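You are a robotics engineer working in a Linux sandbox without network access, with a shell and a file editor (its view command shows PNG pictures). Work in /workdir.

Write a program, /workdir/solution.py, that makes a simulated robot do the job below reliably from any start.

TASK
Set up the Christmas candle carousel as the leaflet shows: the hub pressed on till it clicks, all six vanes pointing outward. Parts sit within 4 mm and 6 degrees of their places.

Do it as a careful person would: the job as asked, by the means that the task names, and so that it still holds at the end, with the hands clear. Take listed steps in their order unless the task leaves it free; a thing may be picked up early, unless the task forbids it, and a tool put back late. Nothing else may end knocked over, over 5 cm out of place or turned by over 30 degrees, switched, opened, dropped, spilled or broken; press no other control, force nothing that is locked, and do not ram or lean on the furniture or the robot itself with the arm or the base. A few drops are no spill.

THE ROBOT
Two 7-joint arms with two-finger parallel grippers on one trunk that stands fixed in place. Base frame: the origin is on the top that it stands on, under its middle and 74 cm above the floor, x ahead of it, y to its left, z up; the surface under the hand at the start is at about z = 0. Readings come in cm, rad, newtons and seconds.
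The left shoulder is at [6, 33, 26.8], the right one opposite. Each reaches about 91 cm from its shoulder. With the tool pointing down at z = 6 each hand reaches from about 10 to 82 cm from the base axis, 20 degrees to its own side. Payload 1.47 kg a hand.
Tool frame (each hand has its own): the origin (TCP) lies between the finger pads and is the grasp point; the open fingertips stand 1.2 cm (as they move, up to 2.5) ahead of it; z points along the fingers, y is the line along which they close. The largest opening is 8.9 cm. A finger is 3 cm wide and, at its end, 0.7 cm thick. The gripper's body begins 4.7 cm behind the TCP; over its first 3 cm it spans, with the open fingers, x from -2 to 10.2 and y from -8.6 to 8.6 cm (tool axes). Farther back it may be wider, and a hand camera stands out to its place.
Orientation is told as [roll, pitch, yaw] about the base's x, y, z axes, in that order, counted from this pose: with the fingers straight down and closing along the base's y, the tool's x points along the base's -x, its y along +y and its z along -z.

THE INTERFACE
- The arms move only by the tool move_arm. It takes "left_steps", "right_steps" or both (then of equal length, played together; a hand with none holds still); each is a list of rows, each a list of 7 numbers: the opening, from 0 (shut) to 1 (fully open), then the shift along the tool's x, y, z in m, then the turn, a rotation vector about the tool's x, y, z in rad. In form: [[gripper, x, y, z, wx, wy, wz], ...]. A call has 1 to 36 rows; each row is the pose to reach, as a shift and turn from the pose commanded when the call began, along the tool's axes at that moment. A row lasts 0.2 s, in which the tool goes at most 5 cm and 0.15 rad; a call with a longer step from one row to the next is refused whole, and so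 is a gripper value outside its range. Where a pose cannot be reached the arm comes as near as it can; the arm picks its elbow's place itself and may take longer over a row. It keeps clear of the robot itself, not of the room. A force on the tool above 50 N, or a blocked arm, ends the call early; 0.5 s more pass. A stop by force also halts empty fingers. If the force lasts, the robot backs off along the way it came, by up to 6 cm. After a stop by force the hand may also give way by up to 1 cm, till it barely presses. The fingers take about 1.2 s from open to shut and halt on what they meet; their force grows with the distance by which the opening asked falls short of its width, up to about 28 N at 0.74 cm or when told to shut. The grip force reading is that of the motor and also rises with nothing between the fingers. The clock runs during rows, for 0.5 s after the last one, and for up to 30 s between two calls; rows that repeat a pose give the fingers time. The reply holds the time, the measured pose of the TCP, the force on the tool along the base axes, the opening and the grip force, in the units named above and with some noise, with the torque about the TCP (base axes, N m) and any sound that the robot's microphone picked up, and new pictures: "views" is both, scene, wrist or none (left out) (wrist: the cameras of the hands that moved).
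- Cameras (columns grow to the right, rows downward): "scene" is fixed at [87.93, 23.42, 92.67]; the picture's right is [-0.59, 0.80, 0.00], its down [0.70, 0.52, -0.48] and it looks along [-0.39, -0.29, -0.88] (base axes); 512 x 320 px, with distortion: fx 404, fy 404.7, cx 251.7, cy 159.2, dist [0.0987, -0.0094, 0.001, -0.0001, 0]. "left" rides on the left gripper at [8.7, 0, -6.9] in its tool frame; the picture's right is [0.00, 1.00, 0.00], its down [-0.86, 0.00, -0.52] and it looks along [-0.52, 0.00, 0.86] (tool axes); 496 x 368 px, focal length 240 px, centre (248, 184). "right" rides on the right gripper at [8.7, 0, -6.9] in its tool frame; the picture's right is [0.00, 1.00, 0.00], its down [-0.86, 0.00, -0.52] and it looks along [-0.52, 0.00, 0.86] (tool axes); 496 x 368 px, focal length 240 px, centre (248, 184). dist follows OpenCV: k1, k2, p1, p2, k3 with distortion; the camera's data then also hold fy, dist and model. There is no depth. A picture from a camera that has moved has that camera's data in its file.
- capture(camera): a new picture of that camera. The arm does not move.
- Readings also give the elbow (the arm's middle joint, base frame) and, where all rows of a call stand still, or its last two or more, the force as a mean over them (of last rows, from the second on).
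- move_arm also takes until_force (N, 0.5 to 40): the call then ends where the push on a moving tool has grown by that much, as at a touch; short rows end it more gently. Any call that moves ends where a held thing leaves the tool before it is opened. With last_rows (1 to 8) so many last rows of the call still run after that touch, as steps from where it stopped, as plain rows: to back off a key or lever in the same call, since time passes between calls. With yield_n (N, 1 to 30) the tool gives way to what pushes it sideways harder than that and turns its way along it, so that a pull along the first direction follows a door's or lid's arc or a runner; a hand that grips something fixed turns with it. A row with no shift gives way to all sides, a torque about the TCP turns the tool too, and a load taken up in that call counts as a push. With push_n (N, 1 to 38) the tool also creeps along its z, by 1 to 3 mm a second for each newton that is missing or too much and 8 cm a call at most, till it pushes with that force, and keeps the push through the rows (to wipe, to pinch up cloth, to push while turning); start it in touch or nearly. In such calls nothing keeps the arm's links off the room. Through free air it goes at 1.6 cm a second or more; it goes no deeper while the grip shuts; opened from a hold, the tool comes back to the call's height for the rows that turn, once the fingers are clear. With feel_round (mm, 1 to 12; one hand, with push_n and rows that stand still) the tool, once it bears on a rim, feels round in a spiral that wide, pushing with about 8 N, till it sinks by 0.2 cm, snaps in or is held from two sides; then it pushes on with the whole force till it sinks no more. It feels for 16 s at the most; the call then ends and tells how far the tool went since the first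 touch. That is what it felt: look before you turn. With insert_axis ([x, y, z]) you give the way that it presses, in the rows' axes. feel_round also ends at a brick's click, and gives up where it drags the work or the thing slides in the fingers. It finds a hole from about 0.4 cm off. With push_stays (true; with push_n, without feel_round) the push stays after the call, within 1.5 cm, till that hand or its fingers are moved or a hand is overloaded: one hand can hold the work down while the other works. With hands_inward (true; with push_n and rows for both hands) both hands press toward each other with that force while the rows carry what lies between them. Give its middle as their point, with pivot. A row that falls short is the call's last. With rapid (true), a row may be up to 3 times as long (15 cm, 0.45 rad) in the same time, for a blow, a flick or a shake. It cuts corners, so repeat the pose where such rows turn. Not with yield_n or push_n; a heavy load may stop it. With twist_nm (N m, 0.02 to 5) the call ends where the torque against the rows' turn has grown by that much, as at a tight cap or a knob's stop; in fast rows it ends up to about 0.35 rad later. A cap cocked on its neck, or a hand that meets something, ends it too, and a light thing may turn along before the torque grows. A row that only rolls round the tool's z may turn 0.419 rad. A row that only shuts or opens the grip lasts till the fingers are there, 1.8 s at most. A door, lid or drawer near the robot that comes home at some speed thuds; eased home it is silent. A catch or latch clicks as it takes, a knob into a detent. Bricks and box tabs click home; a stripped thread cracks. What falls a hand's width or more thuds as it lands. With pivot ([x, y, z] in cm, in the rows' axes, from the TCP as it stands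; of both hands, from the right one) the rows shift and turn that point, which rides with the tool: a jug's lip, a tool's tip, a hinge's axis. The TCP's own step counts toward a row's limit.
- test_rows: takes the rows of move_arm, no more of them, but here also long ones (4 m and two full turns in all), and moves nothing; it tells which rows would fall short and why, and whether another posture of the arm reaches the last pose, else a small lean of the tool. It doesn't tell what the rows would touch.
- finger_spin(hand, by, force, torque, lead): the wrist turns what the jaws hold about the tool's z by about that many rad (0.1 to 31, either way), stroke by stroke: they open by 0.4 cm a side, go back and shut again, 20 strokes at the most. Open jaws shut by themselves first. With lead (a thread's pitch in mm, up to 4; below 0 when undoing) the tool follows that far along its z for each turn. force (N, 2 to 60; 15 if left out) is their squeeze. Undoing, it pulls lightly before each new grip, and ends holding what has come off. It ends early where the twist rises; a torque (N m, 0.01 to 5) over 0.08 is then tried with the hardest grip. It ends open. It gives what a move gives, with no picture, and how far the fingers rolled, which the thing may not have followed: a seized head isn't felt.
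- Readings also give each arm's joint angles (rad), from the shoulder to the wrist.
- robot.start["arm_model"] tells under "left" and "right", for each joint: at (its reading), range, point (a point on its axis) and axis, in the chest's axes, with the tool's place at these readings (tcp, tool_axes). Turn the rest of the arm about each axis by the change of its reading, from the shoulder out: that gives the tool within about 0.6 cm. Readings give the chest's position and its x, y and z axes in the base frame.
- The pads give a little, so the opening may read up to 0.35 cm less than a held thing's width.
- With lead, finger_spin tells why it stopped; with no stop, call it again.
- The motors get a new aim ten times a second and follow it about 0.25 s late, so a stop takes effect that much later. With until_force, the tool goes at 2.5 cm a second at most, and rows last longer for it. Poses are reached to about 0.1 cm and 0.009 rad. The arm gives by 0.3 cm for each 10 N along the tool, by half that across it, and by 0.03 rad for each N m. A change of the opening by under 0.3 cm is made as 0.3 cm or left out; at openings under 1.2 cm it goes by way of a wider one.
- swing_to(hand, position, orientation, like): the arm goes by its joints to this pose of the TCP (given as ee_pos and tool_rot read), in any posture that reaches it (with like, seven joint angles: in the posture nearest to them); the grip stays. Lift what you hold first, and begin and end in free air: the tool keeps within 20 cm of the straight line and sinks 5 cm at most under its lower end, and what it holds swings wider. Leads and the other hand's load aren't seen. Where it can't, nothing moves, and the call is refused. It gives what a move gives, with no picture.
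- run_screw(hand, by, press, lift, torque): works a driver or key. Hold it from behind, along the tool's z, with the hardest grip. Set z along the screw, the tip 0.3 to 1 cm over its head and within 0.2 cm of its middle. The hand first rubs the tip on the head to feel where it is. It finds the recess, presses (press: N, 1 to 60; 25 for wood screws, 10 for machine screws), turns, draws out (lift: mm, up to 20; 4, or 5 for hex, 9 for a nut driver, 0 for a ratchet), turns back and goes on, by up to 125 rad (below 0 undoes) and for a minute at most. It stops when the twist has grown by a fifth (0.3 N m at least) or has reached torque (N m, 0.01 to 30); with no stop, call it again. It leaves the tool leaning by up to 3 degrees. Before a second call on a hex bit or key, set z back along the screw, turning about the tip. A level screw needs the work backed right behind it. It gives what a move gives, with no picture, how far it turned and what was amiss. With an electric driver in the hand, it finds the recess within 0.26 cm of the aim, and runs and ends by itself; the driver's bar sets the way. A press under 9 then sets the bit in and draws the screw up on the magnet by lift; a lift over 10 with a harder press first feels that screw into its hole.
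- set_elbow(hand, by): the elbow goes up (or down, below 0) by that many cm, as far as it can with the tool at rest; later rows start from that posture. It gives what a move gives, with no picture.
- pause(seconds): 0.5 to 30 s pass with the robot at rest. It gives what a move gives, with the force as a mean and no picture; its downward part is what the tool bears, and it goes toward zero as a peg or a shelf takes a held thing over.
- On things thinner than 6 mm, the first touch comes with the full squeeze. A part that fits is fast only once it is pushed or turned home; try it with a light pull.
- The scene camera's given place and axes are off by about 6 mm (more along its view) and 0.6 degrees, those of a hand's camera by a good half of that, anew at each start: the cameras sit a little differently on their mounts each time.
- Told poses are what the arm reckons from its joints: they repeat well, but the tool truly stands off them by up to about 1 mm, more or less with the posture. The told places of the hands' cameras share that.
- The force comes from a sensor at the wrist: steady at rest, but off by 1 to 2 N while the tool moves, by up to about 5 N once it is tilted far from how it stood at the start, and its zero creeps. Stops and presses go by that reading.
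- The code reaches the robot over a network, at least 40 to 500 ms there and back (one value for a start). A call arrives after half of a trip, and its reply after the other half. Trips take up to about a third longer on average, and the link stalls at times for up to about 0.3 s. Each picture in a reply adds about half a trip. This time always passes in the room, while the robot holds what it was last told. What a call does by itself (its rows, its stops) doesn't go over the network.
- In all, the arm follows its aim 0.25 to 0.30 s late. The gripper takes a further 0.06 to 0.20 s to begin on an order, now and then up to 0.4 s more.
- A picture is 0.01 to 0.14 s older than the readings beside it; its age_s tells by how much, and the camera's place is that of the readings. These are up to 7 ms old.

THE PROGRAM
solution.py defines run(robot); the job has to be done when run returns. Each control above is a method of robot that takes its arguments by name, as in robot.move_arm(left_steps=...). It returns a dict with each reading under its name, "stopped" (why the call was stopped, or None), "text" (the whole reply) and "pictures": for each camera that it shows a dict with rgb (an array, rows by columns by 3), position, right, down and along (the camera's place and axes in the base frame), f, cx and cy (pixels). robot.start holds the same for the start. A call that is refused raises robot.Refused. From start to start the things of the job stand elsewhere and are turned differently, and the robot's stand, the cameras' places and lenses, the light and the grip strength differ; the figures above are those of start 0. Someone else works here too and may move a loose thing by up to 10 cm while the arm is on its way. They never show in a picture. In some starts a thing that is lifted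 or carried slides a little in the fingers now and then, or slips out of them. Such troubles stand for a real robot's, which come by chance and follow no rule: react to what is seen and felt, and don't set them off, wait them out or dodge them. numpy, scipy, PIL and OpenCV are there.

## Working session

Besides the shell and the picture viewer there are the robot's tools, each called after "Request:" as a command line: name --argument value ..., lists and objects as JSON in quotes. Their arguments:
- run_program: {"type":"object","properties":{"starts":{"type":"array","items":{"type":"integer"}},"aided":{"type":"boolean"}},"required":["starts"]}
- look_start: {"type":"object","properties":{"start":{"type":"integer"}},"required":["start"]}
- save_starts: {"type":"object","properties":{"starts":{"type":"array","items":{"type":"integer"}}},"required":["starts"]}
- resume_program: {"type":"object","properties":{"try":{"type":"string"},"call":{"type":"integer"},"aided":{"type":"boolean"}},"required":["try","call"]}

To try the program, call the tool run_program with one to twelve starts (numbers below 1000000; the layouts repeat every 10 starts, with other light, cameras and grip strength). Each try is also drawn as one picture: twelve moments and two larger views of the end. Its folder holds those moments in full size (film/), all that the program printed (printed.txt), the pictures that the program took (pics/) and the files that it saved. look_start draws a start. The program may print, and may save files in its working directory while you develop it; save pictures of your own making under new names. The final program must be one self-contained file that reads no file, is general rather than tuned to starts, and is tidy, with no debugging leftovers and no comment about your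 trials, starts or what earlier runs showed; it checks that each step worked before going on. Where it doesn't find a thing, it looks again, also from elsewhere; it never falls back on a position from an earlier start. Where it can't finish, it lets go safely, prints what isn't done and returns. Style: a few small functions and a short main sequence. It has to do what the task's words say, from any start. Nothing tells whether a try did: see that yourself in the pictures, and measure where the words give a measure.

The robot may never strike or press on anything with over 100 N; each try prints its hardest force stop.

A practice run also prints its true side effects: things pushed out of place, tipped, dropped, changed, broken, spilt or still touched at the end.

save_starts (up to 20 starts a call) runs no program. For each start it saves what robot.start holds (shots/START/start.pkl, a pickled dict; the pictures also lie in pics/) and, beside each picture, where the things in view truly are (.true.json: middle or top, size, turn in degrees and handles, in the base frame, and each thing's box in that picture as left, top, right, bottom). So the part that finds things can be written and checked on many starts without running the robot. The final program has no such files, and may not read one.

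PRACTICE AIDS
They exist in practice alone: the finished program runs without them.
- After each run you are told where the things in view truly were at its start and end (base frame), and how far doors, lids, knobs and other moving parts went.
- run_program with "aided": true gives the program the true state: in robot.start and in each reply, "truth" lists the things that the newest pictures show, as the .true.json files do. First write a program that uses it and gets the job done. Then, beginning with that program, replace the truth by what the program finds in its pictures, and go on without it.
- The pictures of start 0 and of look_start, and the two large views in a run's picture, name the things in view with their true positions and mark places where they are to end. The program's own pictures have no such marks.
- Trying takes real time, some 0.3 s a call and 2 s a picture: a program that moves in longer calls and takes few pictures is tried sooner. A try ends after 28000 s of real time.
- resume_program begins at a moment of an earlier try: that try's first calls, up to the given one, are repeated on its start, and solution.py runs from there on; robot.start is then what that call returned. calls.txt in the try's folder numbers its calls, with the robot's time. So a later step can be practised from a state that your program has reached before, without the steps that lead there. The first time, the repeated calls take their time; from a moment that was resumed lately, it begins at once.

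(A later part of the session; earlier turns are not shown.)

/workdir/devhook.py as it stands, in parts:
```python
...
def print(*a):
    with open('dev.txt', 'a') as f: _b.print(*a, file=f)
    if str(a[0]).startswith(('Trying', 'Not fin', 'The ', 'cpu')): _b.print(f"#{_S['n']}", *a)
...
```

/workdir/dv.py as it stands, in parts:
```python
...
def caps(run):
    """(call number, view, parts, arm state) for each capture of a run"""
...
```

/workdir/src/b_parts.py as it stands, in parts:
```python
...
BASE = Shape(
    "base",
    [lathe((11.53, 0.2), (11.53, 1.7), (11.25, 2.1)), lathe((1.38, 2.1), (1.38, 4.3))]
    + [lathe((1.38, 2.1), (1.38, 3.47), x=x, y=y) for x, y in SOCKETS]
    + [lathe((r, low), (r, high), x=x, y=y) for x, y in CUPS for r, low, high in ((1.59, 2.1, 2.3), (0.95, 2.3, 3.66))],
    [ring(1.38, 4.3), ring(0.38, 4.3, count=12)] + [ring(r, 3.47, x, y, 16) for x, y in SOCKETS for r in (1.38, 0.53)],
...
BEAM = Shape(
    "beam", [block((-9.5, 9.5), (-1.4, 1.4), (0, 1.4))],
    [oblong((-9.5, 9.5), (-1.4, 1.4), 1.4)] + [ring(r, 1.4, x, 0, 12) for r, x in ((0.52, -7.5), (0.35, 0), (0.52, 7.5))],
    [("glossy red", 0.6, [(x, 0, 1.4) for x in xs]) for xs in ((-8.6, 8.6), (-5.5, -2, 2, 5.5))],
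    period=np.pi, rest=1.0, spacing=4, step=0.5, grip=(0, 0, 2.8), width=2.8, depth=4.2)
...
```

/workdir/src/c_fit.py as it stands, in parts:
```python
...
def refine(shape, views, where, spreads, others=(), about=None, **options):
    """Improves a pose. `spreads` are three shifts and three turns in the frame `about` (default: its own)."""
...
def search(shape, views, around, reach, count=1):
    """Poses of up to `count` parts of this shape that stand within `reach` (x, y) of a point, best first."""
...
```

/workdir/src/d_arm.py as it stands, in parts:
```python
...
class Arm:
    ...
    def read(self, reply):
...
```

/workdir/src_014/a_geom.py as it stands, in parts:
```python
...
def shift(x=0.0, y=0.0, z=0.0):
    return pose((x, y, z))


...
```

```bash
cd /workdir && cat src/e_job.py
```

```text
# ---------------------------------------------------------------- the bench

KIT = {TURNTABLE: 1, TREE: 2, PILLAR: 2, BEAM: 1, CANDLE: 4, HUB: 1, VANE: 6}


class Bench:
    """The two arms and what is known of the parts."""

    def __init__(self, robot):
        self.robot, self.arms = robot, [Arm(robot, "left"), Arm(robot, "right")]
        self.base, self.parts = None, []

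    def loose(self, shape):
        return [part for part in self.parts if part.shape is shape and not part.seated]

    def around(self, part):
        """The parts that may hide this one."""
        return [(other.shape, other.pose) for other in self.parts if other is not part and other is not self.base
                and np.linalg.norm((other.pose - part.pose)[:2, 3]) < 16]

    def measure(self, part, views, spreads, **options):
        """The part's pose as these views show it, and the share of its outline that they bear out."""
        shape, others = part.shape, self.around(part)
        where, share = refine(shape, views, part.pose, spreads, others, **options)
        if len(part.carried) < len(shape.holes):
            where = turn_to_holes(views[-1], where, shape.holes, others, shape.period / 2)
            where, share = refine(shape, views, where, spreads, others, **options)
        return where, share

    def park(self, arm):
        rest = tool_pose(arm.shoulder * (1, 1.3, 0) + (38, 0, 30), np.pi)
        if distance(arm.pose, rest) > 2:
            arm.travel(rest, self.parts)

    def make_room(self, arm):
        self.park(self.arms[arm is self.arms[0]])

    def view_from(self, arm, offset, yaw=np.pi, pitch=0.0):
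        """A picture from a place told from the middle of the base."""
        arm.travel(tool_pose(self.base.pose[:3, 3] + offset, yaw, pitch), self.parts)
        return arm.look()


def find_base(bench):
    def views():
        for arm in bench.arms:
            yield View(bench.robot.start["pictures"][arm.side], arm.mount, arm.pose)
        for arm in bench.arms:
            bench.park(arm)
        yield View(bench.robot.capture(camera="scene")["pictures"]["scene"], np.zeros(6))
        for arm in bench.arms:
            bench.make_room(arm)
            arm.travel(tool_pose((54, 14 * arm.sign, 32), np.pi), [])
            yield arm.look()

    for view in views():
        for where in search(BASE, [view], (50, 0), (22, 45)):
            if view.shows(apply(where, BASE.points)).mean() > 0.7:
                return Part(BASE, upright(where[:3, 3], wrap(yaw_of(where), np.pi)))
    raise Trouble("the base was not found")


def calibrate(bench, arm):
    """Works out how the hand's camera sits, from views all round the base. Returns the views."""
    bench.make_room(arm)
    close = [bench.view_from(arm, (-2.5 * np.cos(yaw), -2.5 * np.sin(yaw), height), yaw)
             for yaw, height in zip(arm.sign * rad([90, 180, 270, 180]), (21, 13, 21, 24))]
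    wide = [bench.view_from(arm, (5, arm.sign * side, 29)) for side in (14, 34)]
    start = (search(BASE, close[3:], bench.base.pose[:2, 3], (4, 4)) or [bench.base.pose])[0]

    def sights(values):
        arm.mount[:] = values[:6]
        bench.base.pose = start @ pose(values[6:9], values[9:])
        return [(view, BASE, bench.base.pose, ()) for view in close + wide[:1]]

    _, share = adjust(sights, np.zeros(12), [0.4] * 3 + [0.008] * 3 + [0.6, 0.6, 0.02, 0.002, 0.002, 0.03], WIDE)
    if share < 0.45:
        raise Trouble(f"the {arm.side} camera could not be calibrated")
    return close + wide


def survey(bench, views):
    """Finds all the loose parts, looking again from elsewhere for any that are missing."""
    for yaw in (None, 135, 225):
        for arm in bench.arms if yaw else ():
            bench.make_room(arm)
            views = views + [bench.view_from(arm, (3, 24 * arm.sign, 27), rad(yaw))]
        for shape, count in KIT.items():
            if len(bench.loose(shape)) < count:
                found = search(shape, views, bench.base.pose[:2, 3], (22, 50), count)
                bench.parts = [part for part in bench.parts if part.shape is not shape]
                bench.parts += [Part(shape, where) for where in found]
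        missing = [shape.name for shape, count in KIT.items() if len(bench.loose(shape)) < count]
        if not missing:
            return
    raise Trouble("not found: " + ", ".join(missing))


# ---------------------------------------------------------------- one part

def alike(shape, where):
    """The poses in which a part is the same as in this one."""
    return [where @ upright((0, 0, 0), yaw) for yaw in np.arange(0, TURN - 0.01, shape.period or TURN / 12)]


def turned_like(part, where):
    return min(alike(part.shape, where), key=lambda same: angle_between(same, part.pose))


def open_gap(shape):
    return min(shape.width + 1.6, 8.9)


def grips(shape):
    """The ways to hold a shape, each with a cost. The beam's ends serve when its middle is hemmed in."""
    usual = tool_pose(shape.grip, 0, shape.lean)
    others = {VANE: [(tool_pose(shape.grip, np.pi), 15)], BEAM: [(shift(x) @ usual, 200) for x in (-8.2, 8.2)]}
    return [(usual, 0)] + others.get(shape, [])


def strain(arm, take, put):
    """Grows with the reach, which lowers the elbow towards the leaflet, and with the twist of the wrist."""
    reaches = np.array([np.linalg.norm(arm.wrist(tool)[:2]) - 0.3 * arm.wrist(tool)[2] for tool in (take, put)])
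    twists = np.array([arm.twist(take), arm.twist(put)])
    return (reaches.max() + 3 * max(reaches.max() - 62, 0) + 0.3 * reaches.sum() + abs(twists[0] - twists[1])
            + np.abs(twists).sum() + 40 * np.maximum(np.abs(twists) - 2.3, 0).sum())


def room_for(part, tool, skyline):
    """How far the open gripper stays above the other parts; 0 where it has already met something."""
    if any(distance(tool, met) < 1.5 and abs(wrap(heading(tool) - heading(met), np.pi)) < 0.4 for met in part.blocked):
        return 0
    return skyline.clearance(apply(tool, gripper_points(open_gap(part.shape))))


def plan(bench, shape, host, seats):
    """Chooses the nearest part with room for the gripper, and the arm, grip and seat that strain least."""
    goals = [seat @ upright((0, 0, 0), yaw) for seat in seats for yaw in ((0,) if shape.period in (0, TURN) else (0, np.pi))]
    parts = sorted(bench.loose(shape), key=lambda part: (part.failures, distance(part.pose, host.pose)))
    in_the_way = [part for part, seat in product(parts, seats) if distance(part.pose, host.pose @ seat) < 1.5]
    for margin, part in product((1.0, 0.25), in_the_way or parts):
        skyline, options = Skyline([other for other in bench.parts if other is not part], margin, floor=-9.0), []
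        for where, (grip, cost) in product(alike(shape, part.pose), grips(shape)):
            room = room_for(part, where @ grip, skyline)
            options += [(strain(arm, where @ grip, host.pose @ goal @ grip) + 20 * max(0, 1 - room) + cost,
                         where, grip, arm, goal) for goal, arm in product(goals, bench.arms) if room > 0]
        if options:
            _, part.pose, part.grip, arm, goal = min(options, key=lambda option: option[0])
            return part, arm, goal
    raise Trouble(f"there is no room to take a {shape.name}")


def relocate(bench, part):
    """Searches for a part that may have been moved or dropped."""
    arm = min(bench.arms, key=lambda arm: np.linalg.norm(arm.shoulder - part.pose[:3, 3]))
    known = [other.pose for other in bench.parts if other is not part and other.shape is part.shape]
    x, y, _ = (part.pose - bench.base.pose)[:3, 3]
    bench.make_room(arm)
    views = []
    for reach, places in ((14, ((-6, 180), (3, 180), (12, 180))), (25, ((12, 150), (0, 150), (0, 210)))):
        views += [bench.view_from(arm, (x / 2, y + side * arm.sign, 27), rad(yaw), rad(15)) for side, yaw in places]
        for where in search(part.shape, views, part.pose[:2, 3], (reach, reach), len(known) + 1):
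            if all(distance(where, other) > 1.5 for other in known):
                part.blocked = part.blocked if distance(where, part.pose) < 0.5 else []
                return part.move(turned_like(part, where))
    raise Trouble(f"the {part.shape.name} is not to be found standing")


def hover(shape):
    """How far the hand rises to clear a part and see it."""
    return max(6, shape.height - shape.grip[2] + 4)


def pick(bench, arm, part):
    shape = part.shape
    arm.opening = open_gap(shape) / 8.9
    arm.travel(raised(part.grasp(), hover(shape)), bench.parts)
    where, share = bench.measure(part, [arm.look()], shape.flat(0.2, 0.03))
    if share < 0.4 or distance(where, part.pose) > 0.6:
        raise Trouble(f"the {shape.name} has moved")
    part.pose = part.origin = where
    if not arm.go(raised(part.grasp(), 4), 0.5, until_force=6):
        arm.go(part.grasp(), 0.5, until_force=6)
    if distance(arm.pose, part.grasp()) > 0.3:
        part.blocked.append(part.grasp())
        raise Trouble(f"the fingers met something beside the {shape.name}")
    arm.set_gap(0)
    if abs(arm.gap - shape.width) > 0.35:
        arm.set_gap(open_gap(shape))
        raise Trouble(f"the fingers missed the {shape.name}")
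    x, _, z = (inv(arm.pose) @ part.grasp())[:3, 3]
    arm.load, arm.hold = part, shift(x, 0, z) @ inv(part.grip)
    arm.go(raised(arm.pose, 3), 0.5)


def check_hold(bench, arm, view):
    """Measures how the part sits in the fingers, where it may have slid down or swung between the pads."""
    part, pads = arm.load, arm.pose @ shift(z=1.2)
    spin = 0.03 if part.shape in (TURNTABLE, HUB) else 0.002
    droop = 0.04 if part.shape is VANE else 0.004
    where, share = bench.measure(part, [view], (0.05, 0.12, 0.05, 0.02, droop, spin), about=pads)
    guesses = [raised(pads @ pose(turn=(0, swing, 0)) @ inv(pads) @ where, -slide)
               for slide, swing in product((0, 0.7), rad([0, -3.5, 3.5, -9, 9, -16, 16]))]
    slid, better = max((refine(part.shape, [view], guess, (0.06, 0.12, 0.5, 0.02, 0.08, spin), bench.around(part),
                               about=pads, reaches=WIDE[2:]) for guess in guesses), key=lambda fit: fit[1])
    if better > share + 0.1 and (distance(slid, where) > 0.25 or angle_between(slid, where) > rad(2)):
        where, share = slid, better
    if share < 0.25:
        raise Trouble(f"the {part.shape.name} is not held as it should be")
    part.pose, arm.hold = where, inv(arm.pose) @ where


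def aim(bench, arm, host, seat):
    """Brings the part near its seat and measures both in one picture."""
    shape = arm.load.shape
    aside = {BEAM: shift(y=5 * arm.sign), HUB: shift(x=6)}.get(shape, shift())
    if shape is VANE and arm.load.grip[0, 0] > 0:
        aside = shift(-2.6, 6.5)
    spreads = (0.1, 0.1, 0, 0, 0, 0.005) if host is bench.base else host.shape.free(0.1, 0.03, 0.01, 0.05)
    for _ in range(2):
        arm.travel(raised(host.pose @ seat @ aside @ inv(arm.hold), shape.depth + 3), bench.parts)
        view = arm.look()
        where, share = bench.measure(host, [view], spreads)
        if share > 0.4:
            host.move(where)
            return check_hold(bench, arm, view)
        relocate(bench, bench.base)
    raise Trouble(f"the {host.shape.name} is not to be seen")


NUDGES = [(0, 0), (0, 0), (1, 0), (-1, 0), (0, 1), (0, -1), (2, 0), (-2, 0), (0, 2), (0, -2)]


def lower(arm, where, nudge):
    """Lowers the load to a pose, by touch. Returns whether it came to rest there; if not, it is lifted again."""
    tool, depth = where @ inv(arm.hold), arm.load.shape.depth
    tool[:3, 3] += apply(upright((0, 0, 0), heading(tool)), (0.1 * nudge[0], 0.08 * nudge[1], 0))
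    arm.reach(raised(tool, depth + 0.5))
    if arm.go(raised(tool, -0.8), 0.1, until_force=6) and arm.pose[2, 3] - tool[2, 3] < 0.35:
        return True
    arm.go(raised(tool, depth + 1))
    return False


def insert(bench, arm, host, seat):
    """Lowers the load into its seat. Where it lands on the rim it is tried again, a little aside."""
    for nudge in NUDGES:
        aim(bench, arm, host, seat)
        if lower(arm, host.pose @ seat, nudge):
            return
    raise Trouble(f"the {arm.load.shape.name} does not go in")


def square_up(bench, arm, host):
    """The rotor turns at a touch. This turns it back to the leaflet's heading, by the part just put in."""
    off = wrap(yaw_of(host.pose) - yaw_of(bench.base.pose) - TURN / 4 * (host.shape is HUB), host.shape.period)
    if host.shape.holes and abs(off) > rad(1.5):
        back = upright(host.pose[:3, 3], -off) @ shift(*-host.pose[:3, 3])
        arm.follow([blend(arm.command, back @ arm.command, k / 6) for k in range(1, 7)], until_force=6)
        host.move(back @ host.pose)


def release(arm):
    shape, arm.load = arm.load.shape, None
    arm.set_gap(open_gap(shape))
    arm.go(raised(arm.pose, hover(shape)), 1.0)


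def in_place(bench, arm, part, goal):
    """Whether a part that has been let go sits at the goal. In doubt it is looked at again from aside."""
    above = arm.pose
    for aside in (0, 4, -4):
        if aside:
            arm.travel(above @ shift(y=aside), bench.parts)
        where, share = bench.measure(part, [arm.look()], part.shape.free(0.1, 0.1, 0.015, 0.04))
        if share > 0.4:
            part.pose = where
            turned = angle_between(where, goal) if part.shape.period else lean_of(where)
            if distance(where, goal) < 0.35 and turned < rad(5.5):
                return True
    return False


def put_down(bench, arm, where):
    """Stands the load in a place of the kit."""
    depth = arm.load.shape.depth
    arm.travel(raised(where @ inv(arm.hold), depth + 3), bench.parts)
    if not any(lower(arm, where, nudge) for nudge in NUDGES[1:]):
        arm.go(raised(arm.command, -depth - 3), 0.1, until_force=4)
    release(arm)


def empty_hand(bench, arm):
    """Puts back what the hand still holds, and draws the hand up."""
    if not arm.load:
        return arm.go(raised(arm.pose, 4), 0.5, until_force=8)
    arm.set_gap(0)
    if arm.gap < arm.load.shape.width - 0.35:
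        return release(arm)
    put_down(bench, arm, arm.load.origin)


def fit_one(bench, arm, part, host, seat):
    bench.make_room(arm)
    pick(bench, arm, part)
    if part.shape is BEAM and part.grip[0, 3]:  # held by an end: first to where its middle can be taken
        return put_down(bench, arm, turned_like(part, part.home))
    arm.sounds.clear()
    insert(bench, arm, host, seat)
    square_up(bench, arm, host)
    release(arm)
    part.seated = in_place(bench, arm, part, host.pose @ seat)


def install(bench, shape, host, seats):
    """Fills the seats, which are told in the host's frame, with parts of this shape. Returns the last."""
    for _ in range(len(seats) + 7):
        part, arm, seat = plan(bench, shape, host, seats)
        try:
            fit_one(bench, arm, part, host, seat)
        except Trouble as trouble:
            print("Trying again:", trouble)
            part.failures += 1
            empty_hand(bench, arm)
            relocate(bench, part)
        if part.seated:
            host.carried.append(part)
            seats = [other for other in seats if distance(other, seat) > 1]
        if not seats:
            return part
    raise Trouble(f"a {shape.name} could not be fitted")


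def press_home(bench, hub):
    """Presses on the hub's knob with the shut fingers, harder and harder, till it clicks."""
    arm = min(bench.arms, key=lambda arm: distance(arm.pose, hub.pose))
    on_knob = tool_pose(apply(hub.pose, (0, 0, HUB.height + FINGERTIP)), heading(arm.pose))
    for _ in range(3):
        arm.reach(raised(on_knob, 1))
        arm.set_gap(0)
        arm.go(raised(on_knob, -1), 0.1, until_force=6)
        for force in (15, 25, 33, 38, 38):
            if not arm.clicked():
                arm.follow([arm.command] * 8, push_n=force)
        arm.go(raised(on_knob, 4), 0.5)
        if arm.clicked():
            return print("The hub has clicked.")
    raise Trouble("the hub does not click")


# ---------------------------------------------------------------- the job

def seat_at(shape, x, y, top, yaw=0.0):
    """The seat in a hole whose rim is at `top`. A round part is held with the camera away from `yaw`."""
    return upright((x, y, top - shape.depth), yaw)


def assemble(bench):
    base = bench.base
    turntable = install(bench, TURNTABLE, base, [seat_at(TURNTABLE, 0, 0, 4.3)])
    tree = install(bench, TREE, turntable, [seat_at(TREE, x, y, 3.15, np.arctan2(-y, -x)) for x, y in TREE_HOLES])
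    install(bench, PILLAR, base, [seat_at(PILLAR, x, y, 3.47, np.arctan2(-y, -x)) for x, y in SOCKETS])
    beam = install(bench, BEAM, base, [upright((0, 0, 15.27), TURN / 4)])
    for side in (CUPS[:2], CUPS[2:]):
        install(bench, CANDLE, base, [seat_at(CANDLE, x, y, 3.66, np.arctan2(0, -x)) for x, y in side])
    # The hub turns with the trees once it is on, so it is set square to them.
    x, y = (inv(beam.pose) @ tree.pose)[:2, 3]
    hub = install(bench, HUB, beam, [seat_at(HUB, 0, 0, 4.3, np.arctan2(x, -y))])
    press_home(bench, hub)
    # The side away from the waiting vanes is filled first, so that no blade stands over them.
    holes = sorted(VANE_HOLES, key=lambda hole: -sum(distance(hub.pose @ hole, vane.pose) for vane in bench.loose(VANE)))
    for side in (holes[:3], holes[3:]):
        install(bench, VANE, hub, [hole @ seat_at(VANE, 0, 0, 2.0) for hole in side])


def withdraw(bench):
    """Leaves both hands empty and clear of the carousel."""
    for arm in bench.arms:
        try:
            if arm.load:
                empty_hand(bench, arm)
            bench.park(arm)
        except Trouble as trouble:
            print(f"The {arm.side} arm could not be parked:", trouble)


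def run(robot):
    bench = Bench(robot)
    try:
        bench.base = find_base(bench)
        bench.parts = [bench.base]
        survey(bench, [view for arm in bench.arms for view in calibrate(bench, arm)])
        assemble(bench)
        print("The carousel is set up.")
    except Trouble as trouble:
        fitted = [part.shape for part in bench.parts if part.seated]
        missing = [f"{count - fitted.count(shape)} x {shape.name}" for shape, count in KIT.items() if fitted.count(shape) < count]
        print(f"Not finished: {trouble}. Still to be fitted: {', '.join(missing)}.")
    withdraw(bench)
```

```bash
cd /workdir && cat devhook.py inject.py scan.py dv.py && ls runs | tail -20 && cat runs/015_start26/dev.txt | sed -n 1,200p | cut -c1-200 | grep -n -i -E "beam|Trying" | head -80
```

```text
# ---- development logging
import time as _time, pickle as _pickle
np.set_printoptions(precision=2, suppress=True, linewidth=200)
import builtins as _b
def print(*a):
    with open('dev.txt', 'a') as f: _b.print(*a, file=f)
    if str(a[0]).startswith(('Trying', 'Not fin', 'The ', 'cpu')): _b.print(f"#{_S['n']}", *a)
_S = {'n': 0, 'truth': [], 'bench': None}
def _p(w): return f"{w[:3,3]} yaw{np.degrees(yaw_of(w)):.1f} tilt{np.degrees(w[:2,2]).round(1)}"
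def _true(shape, w):
    c = apply(w, (5.13 if shape is VANE else 0, 0, shape.height / 2))
    T = [t for t in _S['truth'] if shape.name in t['name']]
    if not T: return ''
    t = min(T, key=lambda t: np.linalg.norm(c - t['centre']))
    return f" TRUE-est {t['centre'] - c} yaw{t['yaw']} tilt{t['tilt']}"
def _dump():
    b = _S['bench']
    if b and b.base:
        st = dict(parts=[(p.shape.name, p.pose.tolist(), p.seated, [b.parts.index(c) for c in p.carried]) for p in b.parts], grips=[None if p.grip is None else p.grip.tolist() for p in b.parts], origins=[p.origin.tolist() for p in b.parts],
                  arms=[(a.mount.tolist(), a.opening, b.parts.index(a.load) if a.load in b.parts else None, None if a.hold is None else a.hold.tolist(), a.pose.tolist(), a.gap) for a in b.arms])
        _pickle.dump(st, open(f"st{_S['n']:03d}.pkl", 'wb'))
class _Rob:
    def __init__(s, r): s._r = r; s.start = r.start; s.Refused = r.Refused
    def __getattr__(s, name):
        def call(**kw):
            if name == 'capture': _dump()
            r = getattr(s._r, name)(**kw); _S['n'] += 1
            if r.get('truth'): _S['truth'] = r['truth']['things'] if isinstance(r['truth'], dict) else r['truth']
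            side = 'left' if 'left_steps' in kw else 'right' if 'right_steps' in kw else None
            extra = [l for l in r['text'].split('\n') if not l.startswith(('left_', 'right_', 'time', 'chest', 'taken', 'left j', 'right j', 'pictures', 'truth'))]
            opts = {k: v for k, v in kw.items() if not k.endswith('steps') and k != 'insert_axis'}
            with open('log.pkl','ab') as f: _pickle.dump((_S['n'],name,kw,{k:v for k,v in r.items() if k not in('pictures',)}),f)
            if side and (opts or extra or _S.get('all')):
                print(f"   #{_S['n']} t{r['time']:.0f} {side[0]} {opts} {r[side+'_ee_pos']} F{r[side+'_contact_force']} g{r[side+'_finger_gap']} el{r[side+'_elbow']} j7 {r[side+'_joint angles'][6]}",
                      ' | '.join(extra).replace('the force on the tool changed by as much as was asked; the commanded pose now lies on the row\'s line, as far along as the tool got', 'touch')[:420])
            return r
        return call
_measure = Bench.measure
def _m(self, part, views, spreads, **o):
    w, sh = _measure(self, part, views, spreads, **o)
    d = inv(part.pose) @ w
    print(f"  #{_S['n']} fit {part.shape.name} {_p(w)} moved{d[:3,3]} {np.degrees(turn_of(d)).round(1)} share {sh:.2f}" + _true(part.shape, w))
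    return w, sh
Bench.measure = _m
def _wrap(name, before=None, after=None):
    f = globals()[name]
    def g(*a, **k):
        if before: before(*a, **k)
        r = f(*a, **k)
        if after: after(r, *a, **k)
        return r
    globals()[name] = g
_wrap('calibrate', after=lambda r, b, a: print('calib', a.side, (a.mount * [1, 1, 1, 57.3, 57.3, 57.3]), _p(b.base.pose)))
_wrap('survey', after=lambda r, b, v: print('survey', [(p.shape.name[:3], *p.pose[:2, 3].round(2).tolist()) for p in b.parts]))
_wrap('pick', before=lambda b, a, p: (_dump(), print(f"PICK #{_S['n']} {p.shape.name} {a.side} {_p(p.pose)}")))
_wrap('check_hold', after=lambda r, b, a, v: print(f"  hold #{_S['n']} {(a.hold @ a.load.grip)[:3,3]} {np.degrees(turn_of(a.hold @ a.load.grip)).round(1)}" + _true(a.load.shape, a.load.pose)))
_wrap('relocate', after=lambda r, b, p: print(f"  relocated #{_S['n']} {p.shape.name} {_p(p.pose)}" + _true(p.shape, p.pose)))
_wrap('release', before=lambda a: print(f"  release #{_S['n']} at {_p(a.load.pose)}"))
_wrap('in_place', after=lambda r, b, a, p, g: print(f"  inplace {r} {p.shape.name} off{(inv(g) @ p.pose)[:3,3]} {np.degrees(turn_of(inv(g) @ p.pose)).round(1)}"))
_init = Bench.__init__
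def _i(self, robot): _init(self, robot); _S['bench'] = self
Bench.__init__ = _i
_run = run
def run(robot):
    _run(_Rob(robot)); print('cpu', _time.process_time())

# ---- test-only fault injection
_KEY = {'stale': [37.5, 11.4, 30.2], 'stuck': [44.0, 14.2, 29.3], 'drop': [43.6, 15.6, 25.2]}
_done = set()
def _mode(b):
    p = b.robot.start['left_ee_pos']
    return next((k for k, v in _KEY.items() if np.abs(np.subtract(v, p)).max() < 0.12), None)
def _once(*k):
    if k in _done: return False
    _done.add(k); return True
_fit_one, _insert = fit_one, insert
def fit_one(b, arm, part, host, seat):
    if _mode(b) == 'stale' and _once('s', part.shape.name):
        d = {'hub': (3, 4), 'beam': (2, 5), 'turntable': (3, 3)}.get(part.shape.name, (1.2, 1.0))
        print('INJECT stale', part.shape.name); part.pose = shift(*d) @ part.pose
    return _fit_one(b, arm, part, host, seat)
def insert(b, arm, host, seat):
    if _mode(b) == 'stuck' and _once('i', arm.load.shape.name):
        aim(b, arm, host, seat); raise Trouble('INJECT stuck')
    if _mode(b) == 'drop' and arm.load.shape in (HUB, BEAM, VANE) and _once('d', arm.load.shape.name):
        arm.go(shift(0.5, -0.7, 2) @ arm.pose); arm.set_gap(8.9); raise Trouble('INJECT drop')
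    return _insert(b, arm, host, seat)
import sys,re,glob,numpy as np
for f in sorted(glob.glob(f'runs/{sys.argv[1]}*/'),key=lambda s:int(re.findall(r'start(\d+)',s)[0])):
    import os
    txt=open(f+('dev.txt' if os.path.exists(f+'dev.txt') else 'printed.txt')).read()
    out=[]
    for blk in txt.split('PICK ')[1:]:
        h=blk.split('\n')[0].split()
        tries=len(re.findall(r'hold #',blk))
        fits=re.findall(r"fit (\w+) .*share ([\d.]+) TRUE-est \[(.*?)\] yaw\S+ tilt(\d+)",blk)
        e=[(float(s),np.abs(np.array(d.split(),float)).max(),int(t)) for n,s,d,t in fits if n==h[1]]
        flag=''
        if tries>1: flag+=f' x{tries}'
        if e and (max(x[1] for x in e)>0.3 or max(x[2] for x in e)>4): flag+=f' err{max(x[1] for x in e):.1f} tilt{max(x[2] for x in e)}'
        if e and min(x[0] for x in e)<0.48: flag+=f' sh{min(x[0] for x in e)}'
        for t in re.findall(r"(?:Trying again|Not finished): (.*)",blk): flag+=f' [{t}]'
        p=re.findall(r"push_n': (\d+)",blk)
        if p: flag+=' push'+','.join(p)+(' snap' if 'snap' in blk else ' NOSNAP')
        if flag: out.append(f'{h[0]} {h[1]}{flag}')
    print(f[5:-1],len(txt.split('PICK '))-1,'|','; '.join(out))
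from dev import *
NAMES={s.name:s for s in [BASE,*KIT]}
def caps(run):
    """(call number, view, parts, arm state) for each capture of a run"""
    d=f"/workdir/runs/{run}"
    pics=[p for p in sorted(glob.glob(d+'/pics/*.png')) if not os.path.basename(p).startswith('000')]
    calls=[int(l.split()[0]) for l in open(d+'/calls.txt') if 'capture' in l and l.split()[0].isdigit()]
    out={}
    for n,p in zip(calls[-len(pics):],pics):
        f=f'{d}/st{n-1:03d}.pkl'
        if not os.path.exists(f): continue
        st=pickle.load(open(f,'rb')); parts=[]
        for nm,w,*rest in st['parts']:
            q=Part(NAMES[nm],np.array(w)); q.seated=rest[0]; parts.append(q)
        if 'scene' in p: out[n]=(mkview(p,np.zeros(6)),parts,None); continue
        a=st['arms']['right' in os.path.basename(p)]
        v=View(load(p),np.array(a[0]),np.array(a[4]),a[5]); v.path=p
        out[n]=(v,parts,a)
    return out
def log(run):
    f=open(f"/workdir/runs/{run}/log.pkl",'rb');L={}
    while True:
        try: n,name,kw,r=pickle.load(f); L[n]=(name,kw,r)
        except EOFError: return L
014_start19
014_start20
014_start21
014_start22
014_start23
014_start24
014_start25
014_start26
015_start20
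015_start25
015_start26
015_start27
015_start28
015_start29
015_start30
015_start31
015_start32
015_start33
015_start34
015_start4
66:PICK #106 beam left [60.78 15.45  1.  ] yaw89.9 tilt[0. 0.]
68:  #109 fit beam [60.79 15.4   1.  ] yaw89.9 tilt[0. 0.] moved[-0.05 -0.01  0.  ] [0. 0. 0.] share 0.96 TRUE-est [0.01 0.1  0.  ] yaw90.0 tilt0
72:  #115 fit beam [ 41.58 -13.41  23.47] yaw89.9 tilt[-0.2 -0.1] moved[0.03 0.04 0.07] [ 0.  -0.2 -0. ] share 0.32 TRUE-est [ 0.02 -7.99 -0.07] yaw90.0 tilt0
76:  #120 fit beam [ 41.68 -13.53  23.46] yaw89.9 tilt[ 0.2 -0.1] moved[-0.01 -0.01 -0.02] [ 0.1  0.1 -0. ] share 0.32 TRUE-est [ 0.01 -7.97 -0.06] yaw90.0 tilt0
80:  #125 fit beam [ 41.7  -13.51  23.48] yaw89.9 tilt[-0. -0.] moved[ 0.02 -0.01  0.01] [ 0.1 -0.1 -0. ] share 0.34 TRUE-est [ 0.   -7.99 -0.08] yaw90.0 tilt0
85:  #131 fit beam [ 41.77 -13.57  23.33] yaw90.0 tilt[0.1 0. ] moved[-0.   -0.04 -0.  ] [ 0.  0. -0.] share 0.11 TRUE-est [ 0.03 -7.73  1.97] yaw90.0 tilt15
90:  #137 fit beam [ 41.74 -13.6   23.34] yaw89.9 tilt[ 0.1 -0.2] moved[-0.01  0.   -0.  ] [ 0.1 -0.   0. ] share 0.03 TRUE-est [ 0.06 -7.49  1.96] yaw90.0 tilt14
95:Trying again: the left arm does not reach
118:  relocated #189 beam [60.95  7.98  1.  ] yaw90.0 tilt[0. 0.] TRUE-est [0.05 0.12 0.  ] yaw90.0 tilt0
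119:PICK #189 beam left [60.95  7.98  1.  ] yaw90.0 tilt[0. 0.]
121:  #192 fit beam [60.93  8.    1.  ] yaw90.0 tilt[0. 0.] moved[0.03 0.02 0.  ] [0. 0. 0.] share 0.96 TRUE-est [0.07 0.1  0.  ] yaw90.0 tilt0
125:  #198 fit beam [ 41.67 -13.43  23.6 ] yaw89.9 tilt[0.1 0.5] moved[ 0.04  0.01 -0.03] [0.  0.1 0. ] share 0.82 TRUE-est [ 0.03  0.02 -0.  ] yaw90.0 tilt0
130:  #204 fit beam [ 46.77 -13.57  16.17] yaw90.0 tilt[-0.1  0.1] moved[-0.    0.05 -0.02] [-0.   0.1  0.1] share 0.85 TRUE-est [ 0.04 -0.03  0.03] yaw90.0 tilt0
131:  inplace True beam off[-0.01 -0.05 -0.09] [-0.1  0.   0.1]
187:  #273 fit beam [ 46.73 -13.55  16.18] yaw89.8 tilt[-0.2  0.1] moved[-0.01  0.02  0.  ] [-0.  -0.  -0.1] share 0.85 TRUE-est [ 0.07 -0.05  0.02] yaw90.0 tilt0
```

View /workdir/start0/pics/000_scene.png

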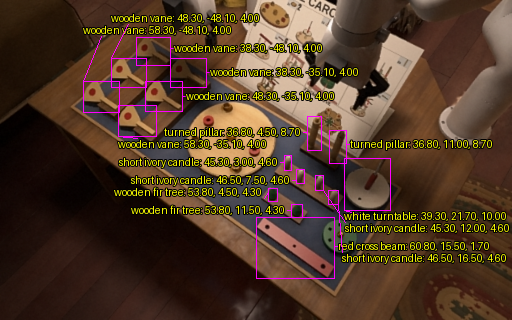

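```bash
cd /workdir && cat dev.py | head -40; cat t_stat.py; cat > t_shares.py <<'EOF'
import re,glob,collections,numpy as np
S=collections.defaultdict(list)
for f in glob.glob('runs/01[345]*/dev.txt'):
    txt=open(f).read()
    for blk in txt.split('PICK ')[1:]:
        name=blk.split()[1]
        L=blk.split('\n')
        stage='hover'
        for i,l in enumerate(L):
            m=re.search(r"fit (\w+) .*share ([\d.]+)",l)
            if 'release #' in l: stage='inplace'
            if not m: continue
            if stage=='hover': S[name,'hover'].append((float(m[2]),f[5:-8])); stage='hold'
            elif stage=='hold': S[name,'hold' if m[1]==name else 'host'].append((float(m[2]),f[5:-8]))
            else: S[name,'inplace'].append((float(m[2]),f[5:-8]))
for k in sorted(S):
    v=sorted(S[k]); print(k,len(v),'median %.2f'%v[len(v)//2][0],' '.join(f'{a}:{b.replace("_start","/")}' for a,b in v[:7]))
EOF
python3 t_shares.py
```

```text
import sys,glob,os,json,pickle
from tools import load,sheet,tri,onz
ns={}
for f in sorted(glob.glob('/workdir/src/*.py')): exec(compile(open(f).read(),f,'exec'),globals())
CAMREL=np.eye(4); CAMREL[:3,:3]=np.column_stack([(0,1,0),(-.8558,0,-.5173),(-.5173,0,.8558)]); CAMREL[:3,3]=(8.68,0,-6.97)
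class Sh:
    def __init__(s,solids,marks=()): s.solids=[Solid(c) for c in solids]; s.marks=list(marks)
def mkview(path,mount,gap=8.9):
    c=load(path); v=View(c,mount,None); v.path=path
    if 'scene' not in path:
        v.tool=v.told@inv(CAMREL); v.fingers=finger_solids(gap)
    return v
def draw(view,items,scale=3,pad=12,size=None,gain=1.0):
    im=np.clip((view.picture['rgb'][:,:,::-1]/255.)**(1/gain)*255,0,255).astype(np.uint8)
    im=cv2.resize(im,None,fx=scale,fy=scale,interpolation=cv2.INTER_CUBIC); allp=[]
    for it in items:
        p,n=outline(view,*it); uv=(view.project(apply(it[1],p))+.5)*scale-.5; allp.append(uv)
        for u in uv: cv2.circle(im,(int(round(u[0])),int(round(u[1]))),1 if scale>3 else 0,(255,255,0),-1)
    uv=np.vstack(allp)
    if len(uv)==0: return im[:50,:50]
    a=np.maximum(uv.min(0)-pad*scale,0).astype(int);b=(uv.max(0)+pad*scale).astype(int)
    im=im[a[1]:b[1],a[0]:b[0]]
    if size:
        k=min(size[0]/im.shape[1],size[1]/im.shape[0]); im=cv2.resize(im,None,fx=k,fy=k,interpolation=cv2.INTER_AREA if k<1 else cv2.INTER_CUBIC)
    return im
def rect(view,origin,ux,uy,xr,yr,ppc=40,gain=1.6,lab=(0,0)):
    xs=np.arange(xr[0],xr[1],1/ppc);ys=np.arange(yr[1],yr[0],-1/ppc)
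    P=np.array(origin)+xs[None,:,None]*np.array(ux)+ys[:,None,None]*np.array(uy)
    uv=view.project(P).astype(np.float32)
    im=cv2.remap(np.ascontiguousarray(view.picture['rgb'][:,:,::-1]),uv[...,0],uv[...,1],cv2.INTER_CUBIC)
    im=np.clip((im/255.)**(1/gain)*255,0,255).astype(np.uint8)
    for y in range(int(np.ceil(yr[0])),int(yr[1])+1):
        r=int((yr[1]-y)*ppc); cv2.putText(im,str(y),(0,r+4),0,.4,(0,255,255))
        for x in range(int(np.ceil(xr[0])),int(xr[1])+1): cv2.circle(im,(int((x-xr[0])*ppc),r),1,(255,255,0) if x else (0,255,0),-1)
    return im
def side(view,xy,z0,xr,yr,**k):
    d=np.r_[np.array(xy)-view.camera()[:2,3],0];d/=np.linalg.norm(d)
    return rect(view,(*xy,z0),np.cross(d,(0,0,1)),(0,0,1),xr,yr,**k)
def row(ims,out):
    h=max(i.shape[0] for i in ims); cv2.imwrite(out,np.hstack([np.pad(i,((0,h-i.shape[0]),(0,4),(0,0))) for i in ims]))
from dv import *
import re,collections,sys
R=sys.argv[1]
T=collections.defaultdict(list);S=collections.defaultdict(list)
for f in sorted(glob.glob(f'runs/{R}*/')):
    txt=open(f+('dev.txt' if os.path.exists(f+'dev.txt') else 'printed.txt')).read()
    for blk in txt.split('PICK ')[1:]:
        nm=blk.split()[1]
        l=[x for x in blk.split('\n') if "until_force': 6" in x]
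        if l and 'inplace True' in blk: T[nm].append(('touch' in l[-1], float(re.findall(r'F\[(.*?)\]',l[-1])[0].replace(',',' ').split()[2])))
        if 'inplace True' in blk:
            s=[float(x) for n,x in re.findall(r"fit (\w+) .*share ([\d.]+)",blk) if n==nm]
            S[nm].append((s[0],min(s[1:-1]),s[-1]))
for k in T: print(k,len(T[k]),'touch',sum(t for t,_ in T[k]),'Fz',np.percentile([f for _,f in T[k]],[0,50,100]),'shares min/med pick,hold,placed',np.min(S[k],0),np.median(S[k],0))
def seg(a,b,c,d):
    P=np.linspace(a,b,40)[:,None];Q=np.linspace(c,d,60)[None]
    return np.linalg.norm(P-Q,axis=2).min()
for f in sorted(glob.glob(f'runs/{R}*/')):
    L=log(f[5:-1]);out=[]
    for side,sg in(('left',1),('right',-1)):
        best=(99,)
        for n,(name,kw,r) in L.items():
            if side+'_elbow' not in r: continue
            e=np.array(r[side+'_elbow']);a=r[side+'_tool_rot'];w=apply(tool_pose(r[side+'_ee_pos'],a[2],a[1],a[0]),(0,0,-24.7))
            d=min(seg(np.array([6,33*sg,26.8]),e,np.array([19.5,-41,31]),np.array([19.5,18,31])),seg(e,w,np.array([19.5,-41,31]),np.array([19.5,18,31])))
            if d<best[0]: best=(round(d,1),n,e.round().tolist(),np.round(r[side+'_ee_pos']).tolist())
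        out.append(best)
    print(f[5:-1],out)
('beam', 'hold') 27 median 0.80 0.03:015/26 0.11:015/26 0.32:015/26 0.32:015/26 0.34:015/26 0.6:014/16 0.74:015/33
('beam', 'host') 27 median 0.80 0.58:015/26 0.7:015/26 0.7:015/34 0.73:015/32 0.74:014/15 0.74:014/22 0.75:015/33
('beam', 'hover') 32 median 0.95 0.28:014/26 0.29:014/26 0.31:015/27 0.65:014/26 0.89:014/22 0.89:015/32 0.91:014/23
('beam', 'inplace') 21 median 0.85 0.79:015/33 0.81:014/16 0.81:015/32 0.82:015/34 0.83:014/22 0.84:014/19 0.84:014/23
('candle', 'hold') 89 median 0.66 0.46:014/16 0.49:014/16 0.5:014/22 0.52:014/15 0.55:014/17 0.56:015/31 0.57:014/18
('candle', 'host') 89 median 0.72 0.62:014/24 0.63:014/19 0.63:014/22 0.63:014/23 0.64:014/15 0.64:015/25 0.64:015/34
('candle', 'hover') 86 median 0.67 0.29:015/27 0.48:014/16 0.49:015/34 0.53:014/21 0.53:014/24 0.54:014/23 0.55:014/21
('candle', 'inplace') 84 median 0.64 0.54:015/32 0.54:015/34 0.55:014/24 0.55:014/24 0.56:014/15 0.56:014/19 0.56:014/19
('hub', 'hold') 22 median 0.60 0.48:014/22 0.52:015/31 0.52:015/34 0.55:014/16 0.57:014/24 0.57:015/26 0.57:015/28
('hub', 'host') 22 median 0.85 0.8:014/22 0.8:015/33 0.81:015/31 0.81:015/32 0.81:015/34 0.82:014/24 0.82:015/20
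('hub', 'hover') 26 median 0.75 0.08:015/4 0.1:015/27 0.67:014/22 0.7:015/31 0.71:014/16 0.73:014/23 0.73:015/28
('hub', 'inplace') 21 median 0.81 0.74:014/22 0.75:015/31 0.76:014/16 0.77:015/33 0.78:015/34 0.79:015/32 0.8:015/28
('pillar', 'hold') 47 median 0.66 0.56:014/22 0.56:015/20 0.57:015/34 0.57:015/34 0.58:014/22 0.59:014/23 0.59:014/24
('pillar', 'host') 47 median 0.66 0.6:014/22 0.6:014/23 0.61:014/23 0.61:014/24 0.62:014/19 0.62:014/22 0.62:015/34
('pillar', 'hover') 48 median 0.66 0.27:015/27 0.53:014/24 0.54:014/15 0.54:014/15 0.55:014/21 0.55:014/24 0.55:015/29
('pillar', 'inplace') 46 median 0.71 0.57:015/34 0.59:014/23 0.59:014/24 0.6:014/15 0.61:014/20 0.62:014/16 0.63:014/18
('tree', 'hold') 56 median 0.57 0.37:015/20 0.45:015/25 0.45:015/34 0.47:015/34 0.49:014/22 0.49:015/33 0.51:014/16
('tree', 'host') 56 median 0.81 0.74:015/33 0.75:015/33 0.76:014/17 0.76:014/20 0.76:015/31 0.77:014/16 0.77:014/18
('tree', 'hover') 49 median 0.71 0.2:015/27 0.22:015/20 0.55:014/22 0.57:014/24 0.58:014/23 0.59:015/29 0.59:015/34
('tree', 'inplace') 46 median 0.74 0.64:015/32 0.66:014/23 0.66:014/24 0.67:014/22 0.67:015/33 0.69:014/19 0.7:014/26
('turntable', 'hold') 24 median 0.70 0.58:015/33 0.61:014/22 0.61:015/31 0.63:015/34 0.65:015/32 0.66:014/16 0.67:014/23
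('turntable', 'host') 24 median 0.86 0.79:014/16 0.81:014/22 0.81:015/33 0.82:015/31 0.82:015/32 0.83:015/34 0.84:014/23
('turntable', 'hover') 25 median 0.86 0.08:015/27 0.81:014/17 0.82:014/16 0.82:015/27 0.83:014/19 0.83:014/21 0.83:014/22
('turntable', 'inplace') 23 median 0.77 0.65:014/22 0.69:015/31 0.69:015/32 0.7:015/34 0.71:015/33 0.72:014/23 0.73:015/25
('vane', 'hold') 139 median 0.63 0.28:015/29 0.3:014/16 0.32:014/15 0.34:014/15 0.36:014/15 0.36:014/15 0.37:014/15
('vane', 'host') 139 median 0.78 0.65:014/15 0.65:014/23 0.65:015/29 0.65:015/34 0.67:014/15 0.67:014/23 0.67:014/24
('vane', 'hover') 129 median 0.77 0.21:015/27 0.39:015/29 0.39:015/29 0.41:015/29 0.69:014/15 0.69:015/29 0.7:015/34
('vane', 'inplace') 124 median 0.68 0.48:015/20 0.49:014/23 0.49:015/29 0.5:014/19 0.5:015/29 0.52:014/15 0.52:015/34
```

```bash
cd /workdir && sed -n 1,48p runs/015_start20/dev.txt | cut -c1-260; ls runs/015_start20 | head -5; ls runs/015_start20/pics | head -30
```

```text
calib left [-0.32  0.26  0.99  0.08 -0.23  0.02] [ 46.8  -13.55   1.  ] yaw0.0 tilt[-0.1 -0. ]
calib right [-0.1   0.63  0.6   0.27  0.22 -0.04] [ 46.54 -13.54   1.  ] yaw-0.0 tilt[-0.   0.1]
survey [('bas', 46.54, -13.54), ('tur', 39.33, 21.63), ('tre', 53.8, 4.48), ('tre', 53.79, 11.47), ('pil', 36.68, 4.5), ('pil', 36.72, 10.99), ('bea', 60.81, 15.47), ('can', 46.42, 16.45), ('can', 45.06, 2.97), ('can', 45.07, 11.89), ('can', 46.4, 7.36), ('hub
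PICK #28 turntable left [39.33 21.63  1.3 ] yaw-180.0 tilt[0. 0.]
  #30 fit turntable [39.33 21.66  1.3 ] yaw177.8 tilt[0. 0.] moved[ 0.   -0.03  0.  ] [ 0.   0.  -2.2] share 0.92 TRUE-est [-0.03  0.04  0.  ] yaw90.0 tilt0
   #31 t94 l {'until_force': 6} [39.23, 21.65, 20.31] F[0.0, 0.2, 0.4] g2.16 el[1.89, 38.39, 55.8] j7 0.407 
   #32 t96 l {'until_force': 6} [39.32, 21.62, 16.36] F[-0.1, 0.1, 0.4] g2.16 el[3.39, 37.29, 56.08] j7 0.396 
   #36 t107 l {'until_force': 8} [46.64, -13.47, 23.41] F[-0.1, 0.1, -0.1] g0.6 el[18.3, 18.5, 49.8] j7 0.845 
  #37 fit base [ 46.77 -13.57   1.  ] yaw-0.0 tilt[-0.   0.1] moved[ 0.23 -0.02  0.  ] [-0. -0. -0.] share 0.88
  #37 fit turntable [ 46.65 -13.57   8.35] yaw-177.2 tilt[-0.1  0.3] moved[ 0.    0.06 -0.01] [0.1 0.1 2.6] share 0.73 TRUE-est [-0.05  0.03  0.05] yaw93.0 tilt0
  hold #37 [-0.    0.03  0.06] [-0.1  0.1 -2.6] TRUE-est [-0.05  0.03  0.05] yaw93.0 tilt0
   #39 t117 l {'until_force': 6} [46.82, -13.52, 18.22] F[0.0, 0.1, 1.1] g0.6 el[18.5, 17.78, 49.11] j7 0.782 stopped in row 33 (left hand): touch
  release #39 at [ 46.83 -13.62   3.16] yaw-179.9 tilt[-0.   0.3]
  #42 fit turntable [ 46.82 -13.57   3.15] yaw-179.7 tilt[0.  0.1] moved[ 0.   -0.05 -0.01] [-0.2 -0.1  0.2] share 0.80 TRUE-est [-0.03  0.06  0.05] yaw90.0 tilt0
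  inplace True turntable off[-0.05  0.01  0.05] [-0.  -0.   0.4]
PICK #43 tree right [53.8   4.48  1.4 ] yaw90.0 tilt[0. 0.]
   #45 t135 r {'until_force': 8} [53.74, 3.99, 11.21] F[-0.6, 0.3, 0.3] g3.96 el[17.28, -17.8, 49.79] j7 1.559 
  #46 fit tree [53.95  4.57  1.4 ] yaw90.0 tilt[0. 0.] moved[ 0.09 -0.15  0.  ] [0. 0. 0.] share 0.22 TRUE-est [-0.15 -0.07  0.  ] yaw90.0 tilt0
Trying again: the tree has moved
   #47 t138 r {'until_force': 8} [53.71, 3.97, 15.26] F[-0.6, 0.6, 0.0] g3.96 el[16.19, -18.71, 50.91] j7 1.62 
  relocated #54 tree [53.78  4.45  1.4 ] yaw90.0 tilt[0. 0.] TRUE-est [0.02 0.05 0.  ] yaw90.0 tilt0
PICK #54 tree left [53.79 11.47  1.4 ] yaw60.0 tilt[0. 0.]
   #56 t161 l {'until_force': 8} [53.54, 11.01, 11.22] F[-0.4, 0.3, 1.3] g4.01 el[17.52, 23.71, 52.69] j7 -1.262 
  #57 fit tree [53.79 11.49  1.4 ] yaw60.0 tilt[0. 0.] moved[0.02 0.01 0.  ] [ 0.  0. -0.] share 0.66 TRUE-est [0.01 0.01 0.  ] yaw90.0 tilt0
   #58 t162 l {'until_force': 6} [53.59, 11.01, 9.21] F[-0.4, 0.4, 1.2] g4.01 el[18.2, 23.1, 52.11] j7 -1.243 
   #59 t165 l {'until_force': 6} [53.53, 11.13, 5.22] F[-0.2, 0.5, 1.0] g4.01 el[19.69, 21.9, 50.8] j7 -1.203 
   #63 t178 l {'until_force': 8} [42.9, -13.61, 13.09] F[0.1, 0.2, 0.5] g2.35 el[15.28, 19.81, 51.8] j7 -1.778 
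  #64 fit turntable [ 46.84 -13.57   3.13] yaw-179.8 tilt[ 0.2 -0. ] moved[-0.01 -0.   -0.02] [-0.1 -0.1 -0.1] share 0.78 TRUE-est [-0.06  0.07  0.07] yaw90.0 tilt0
  #64 fit tree [ 43.34 -13.64   9.28] yaw0.2 tilt[0.1 0.2] moved[ 0.   -0.04  0.02] [-0.3 -0.  -0.1] share 0.58 TRUE-est [-0.05  0.03 -0.08] yaw31.0 tilt0
  hold #64 [ 0.03 -0.02 -0.06] [ 0.3 -0.  -0. ] TRUE-est [-0.05  0.03 -0.08] yaw31.0 tilt0
   #66 t183 l {'until_force': 6} [42.84, -13.64, 9.93] F[-0.7, 0.3, 0.3] g2.35 el[16.1, 18.72, 50.89] j7 -1.735 stopped in row 12 (left hand): touch
   #69 t192 l {'until_force': 8} [42.79, -13.51, 13.09] F[0.3, 0.2, 0.6] g2.35 el[15.6, 19.99, 51.79] j7 -1.761 
  #70 fit turntable [ 46.85 -13.52   3.12] yaw-178.7 tilt[ 0.1 -0. ] moved[-0.02 -0.05 -0.01] [-0.   0.1  1.1] share 0.82 TRUE-est [-0.07  0.03  0.08] yaw92.0 tilt0
  #70 fit tree [ 43.24 -13.49   9.29] yaw0.2 tilt[-0.  -0.2] moved[-0.    0.02  0.01] [0. 0. 0.] share 0.60 TRUE-est [-0.04  0.01  0.01] yaw31.0 tilt0
  hold #70 [ 0.03 -0.   -0.07] [ 0.3 -0.  -0. ] TRUE-est [-0.04  0.01  0.01] yaw31.0 tilt0
   #72 t198 l {'until_force': 6} [42.82, -13.68, 9.32] F[-0.3, 0.5, 1.4] g2.35 el[16.2, 18.3, 50.59] j7 -1.703 stopped in row 18 (left hand): touch
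  release #72 at [ 43.27 -13.66   5.52] yaw1.2 tilt[-0.  -0.2]
  #75 fit tree [ 43.26 -13.66   5.52] yaw1.2 tilt[-0.1 -0. ] moved[-0.01  0.   -0.  ] [-0.2 -0.  -0. ] share 0.76 TRUE-est [ 0.04  0.06 -0.02] yaw32.0 tilt0
  inplace True tree off[-0.04 -0.05  0.06] [-0.  -0.1 -0.1]
PICK #77 tree right [53.78  4.45  1.4 ] yaw90.0 tilt[0. 0.]
   #79 t217 r {'until_force': 8} [53.77, 3.95, 11.23] F[-0.4, 0.5, 0.3] g3.96 el[17.2, -17.7, 49.69] j7 1.557 
  #80 fit tree [53.48  4.52  1.4 ] yaw90.0 tilt[0. 0.] moved[0.07 0.3  0.  ] [0. 0. 0.] share 0.64 TRUE-est [ 0.32 -0.02  0.  ] yaw90.0 tilt0
   #81 t219 r {'until_force': 6} [53.47, 4.02, 9.21] F[-0.6, 0.5, 0.2] g3.96 el[17.6, -17.09, 49.12] j7 1.524 
   #82 t222 r {'until_force': 6} [53.47, 3.99, 5.24] F[-0.7, 0.3, 0.1] g3.96 el[18.59, -15.7, 47.5] j7 1.445 
   #86 t235 r {'until_force': 8} [50.92, -13.42, 13.15] F[-0.3, 0.2, 0.4] g2.4 el[20.71, -21.8, 50.08] j7 0.124 
  #87 fit turntable [ 46.56 -13.5    3.14] yaw-177.8 tilt[ 0.1 -0. ] moved[ 0.3  -0.03  0.03] [ 0.  -0.   0.9] share 0.81 TRUE-est [0.23 0.   0.06] yaw92.0 tilt0
  #87 fit tree [ 50.37 -13.53   9.37] yaw-179.2 tilt[-0.2 -0.5] moved[0.03 0.1  0.05] [-0.6 -0.  -0.2] share 0.37 TRUE-est [ 0.14 -0.04 -0.07] yaw-179.0 tilt4
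  hold #87 [-0.08  0.14 -0.04] [ 0.6 -0.  -0. ] TRUE-est [ 0.14 -0.04 -0.07] yaw-179.0 tilt4
calls.txt
dev.txt
film
film.png
log.pkl
000_left.json
000_left.png
000_right.json
000_right.png
000_scene.json
000_scene.png
006_left.json
006_left.png
008_left.json
008_left.png
011_left.json
011_left.png
013_left.json
013_left.png
016_left.json
016_left.png
018_left.json
018_left.png
022_right.json
022_right.png
025_right.json
025_right.png
027_right.json
027_right.png
030_right.json
030_right.png
032_right.json
032_right.png
035_right.json
035_right.png
```

```bash
cd /workdir && cat > t_along.py <<'EOF'
from dv import *
import re,time
for run in ['015_start26','015_start33','014_start16','015_start20','015_start31']:
    txt=open(f'runs/{run}/dev.txt').read()
    ns=[int(n) for n in re.findall(r"#(\d+) fit beam .*\n  hold",txt)]
    C=caps(run)
    for n in ns[:1]+ns[-1:] if len(ns)>1 else ns:
        v,parts,a=C[n]; P=parts[a[2]]; w=np.array(a[4])@np.array(a[3])
        others=[(p.shape,p.pose) for p in parts if p is not P and p.shape is not BASE and np.linalg.norm((p.pose-w)[:2,3])<16]
        t=time.time()
        sh=[refine(BEAM,[v],w@shift(x),(0.2,0.12,0.1,0.004,0.02,0.002),others,reaches=(3,2,1.5))[1] for x in np.arange(-9,9.1,.5)]
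        print(run,n,'%.1fs'%(time.time()-t),' '.join('%2.0f'%(100*s) for s in sh))
EOF
python3 t_along.py
```

```text
015_start26 115 0.5s 50 50 76 53 56 57 55 50 61 60 54 57 54 42 48 37 42 45 35 36 27 24 24 25 24 20 19 18 17 16 13 12 11 10 11  7  6
015_start26 198 0.5s 47 48 47 52 50 50 53 56 55 59 60 63 64 69 62 62 59 71 84 56 50 51 48 49 50 48 49 48 48 49 47 48 48 50 48 49 47
015_start33 117 0.6s 49 43 51 54 48 51 51 55 56 56 61 62 67 71 65 62 55 63 74 51 50 47 49 46 46 47 47 48 47 49 48 49 47 47 50 51 49
014_start16 115 0.5s 34 29 29 27 27 26 30 33 31 35 32 35 41 39 39 34 43 45 55 30 27 34 28 29 27 28 29 27 27 27 28 28 32 33 29 31 31
015_start20 137 0.6s 53 48 46 57 48 50 51 57 56 60 59 65 63 65 66 67 62 59 83 60 49 48 49 54 47 49 49 50 50 48 48 50 49 48 49 50 47
015_start31 116 0.5s 45 44 45 51 47 49 48 52 54 56 59 62 58 59 62 60 60 49 81 60 50 49 46 50 51 42 46 45 46 44 46 46 46 49 48 47 45
```

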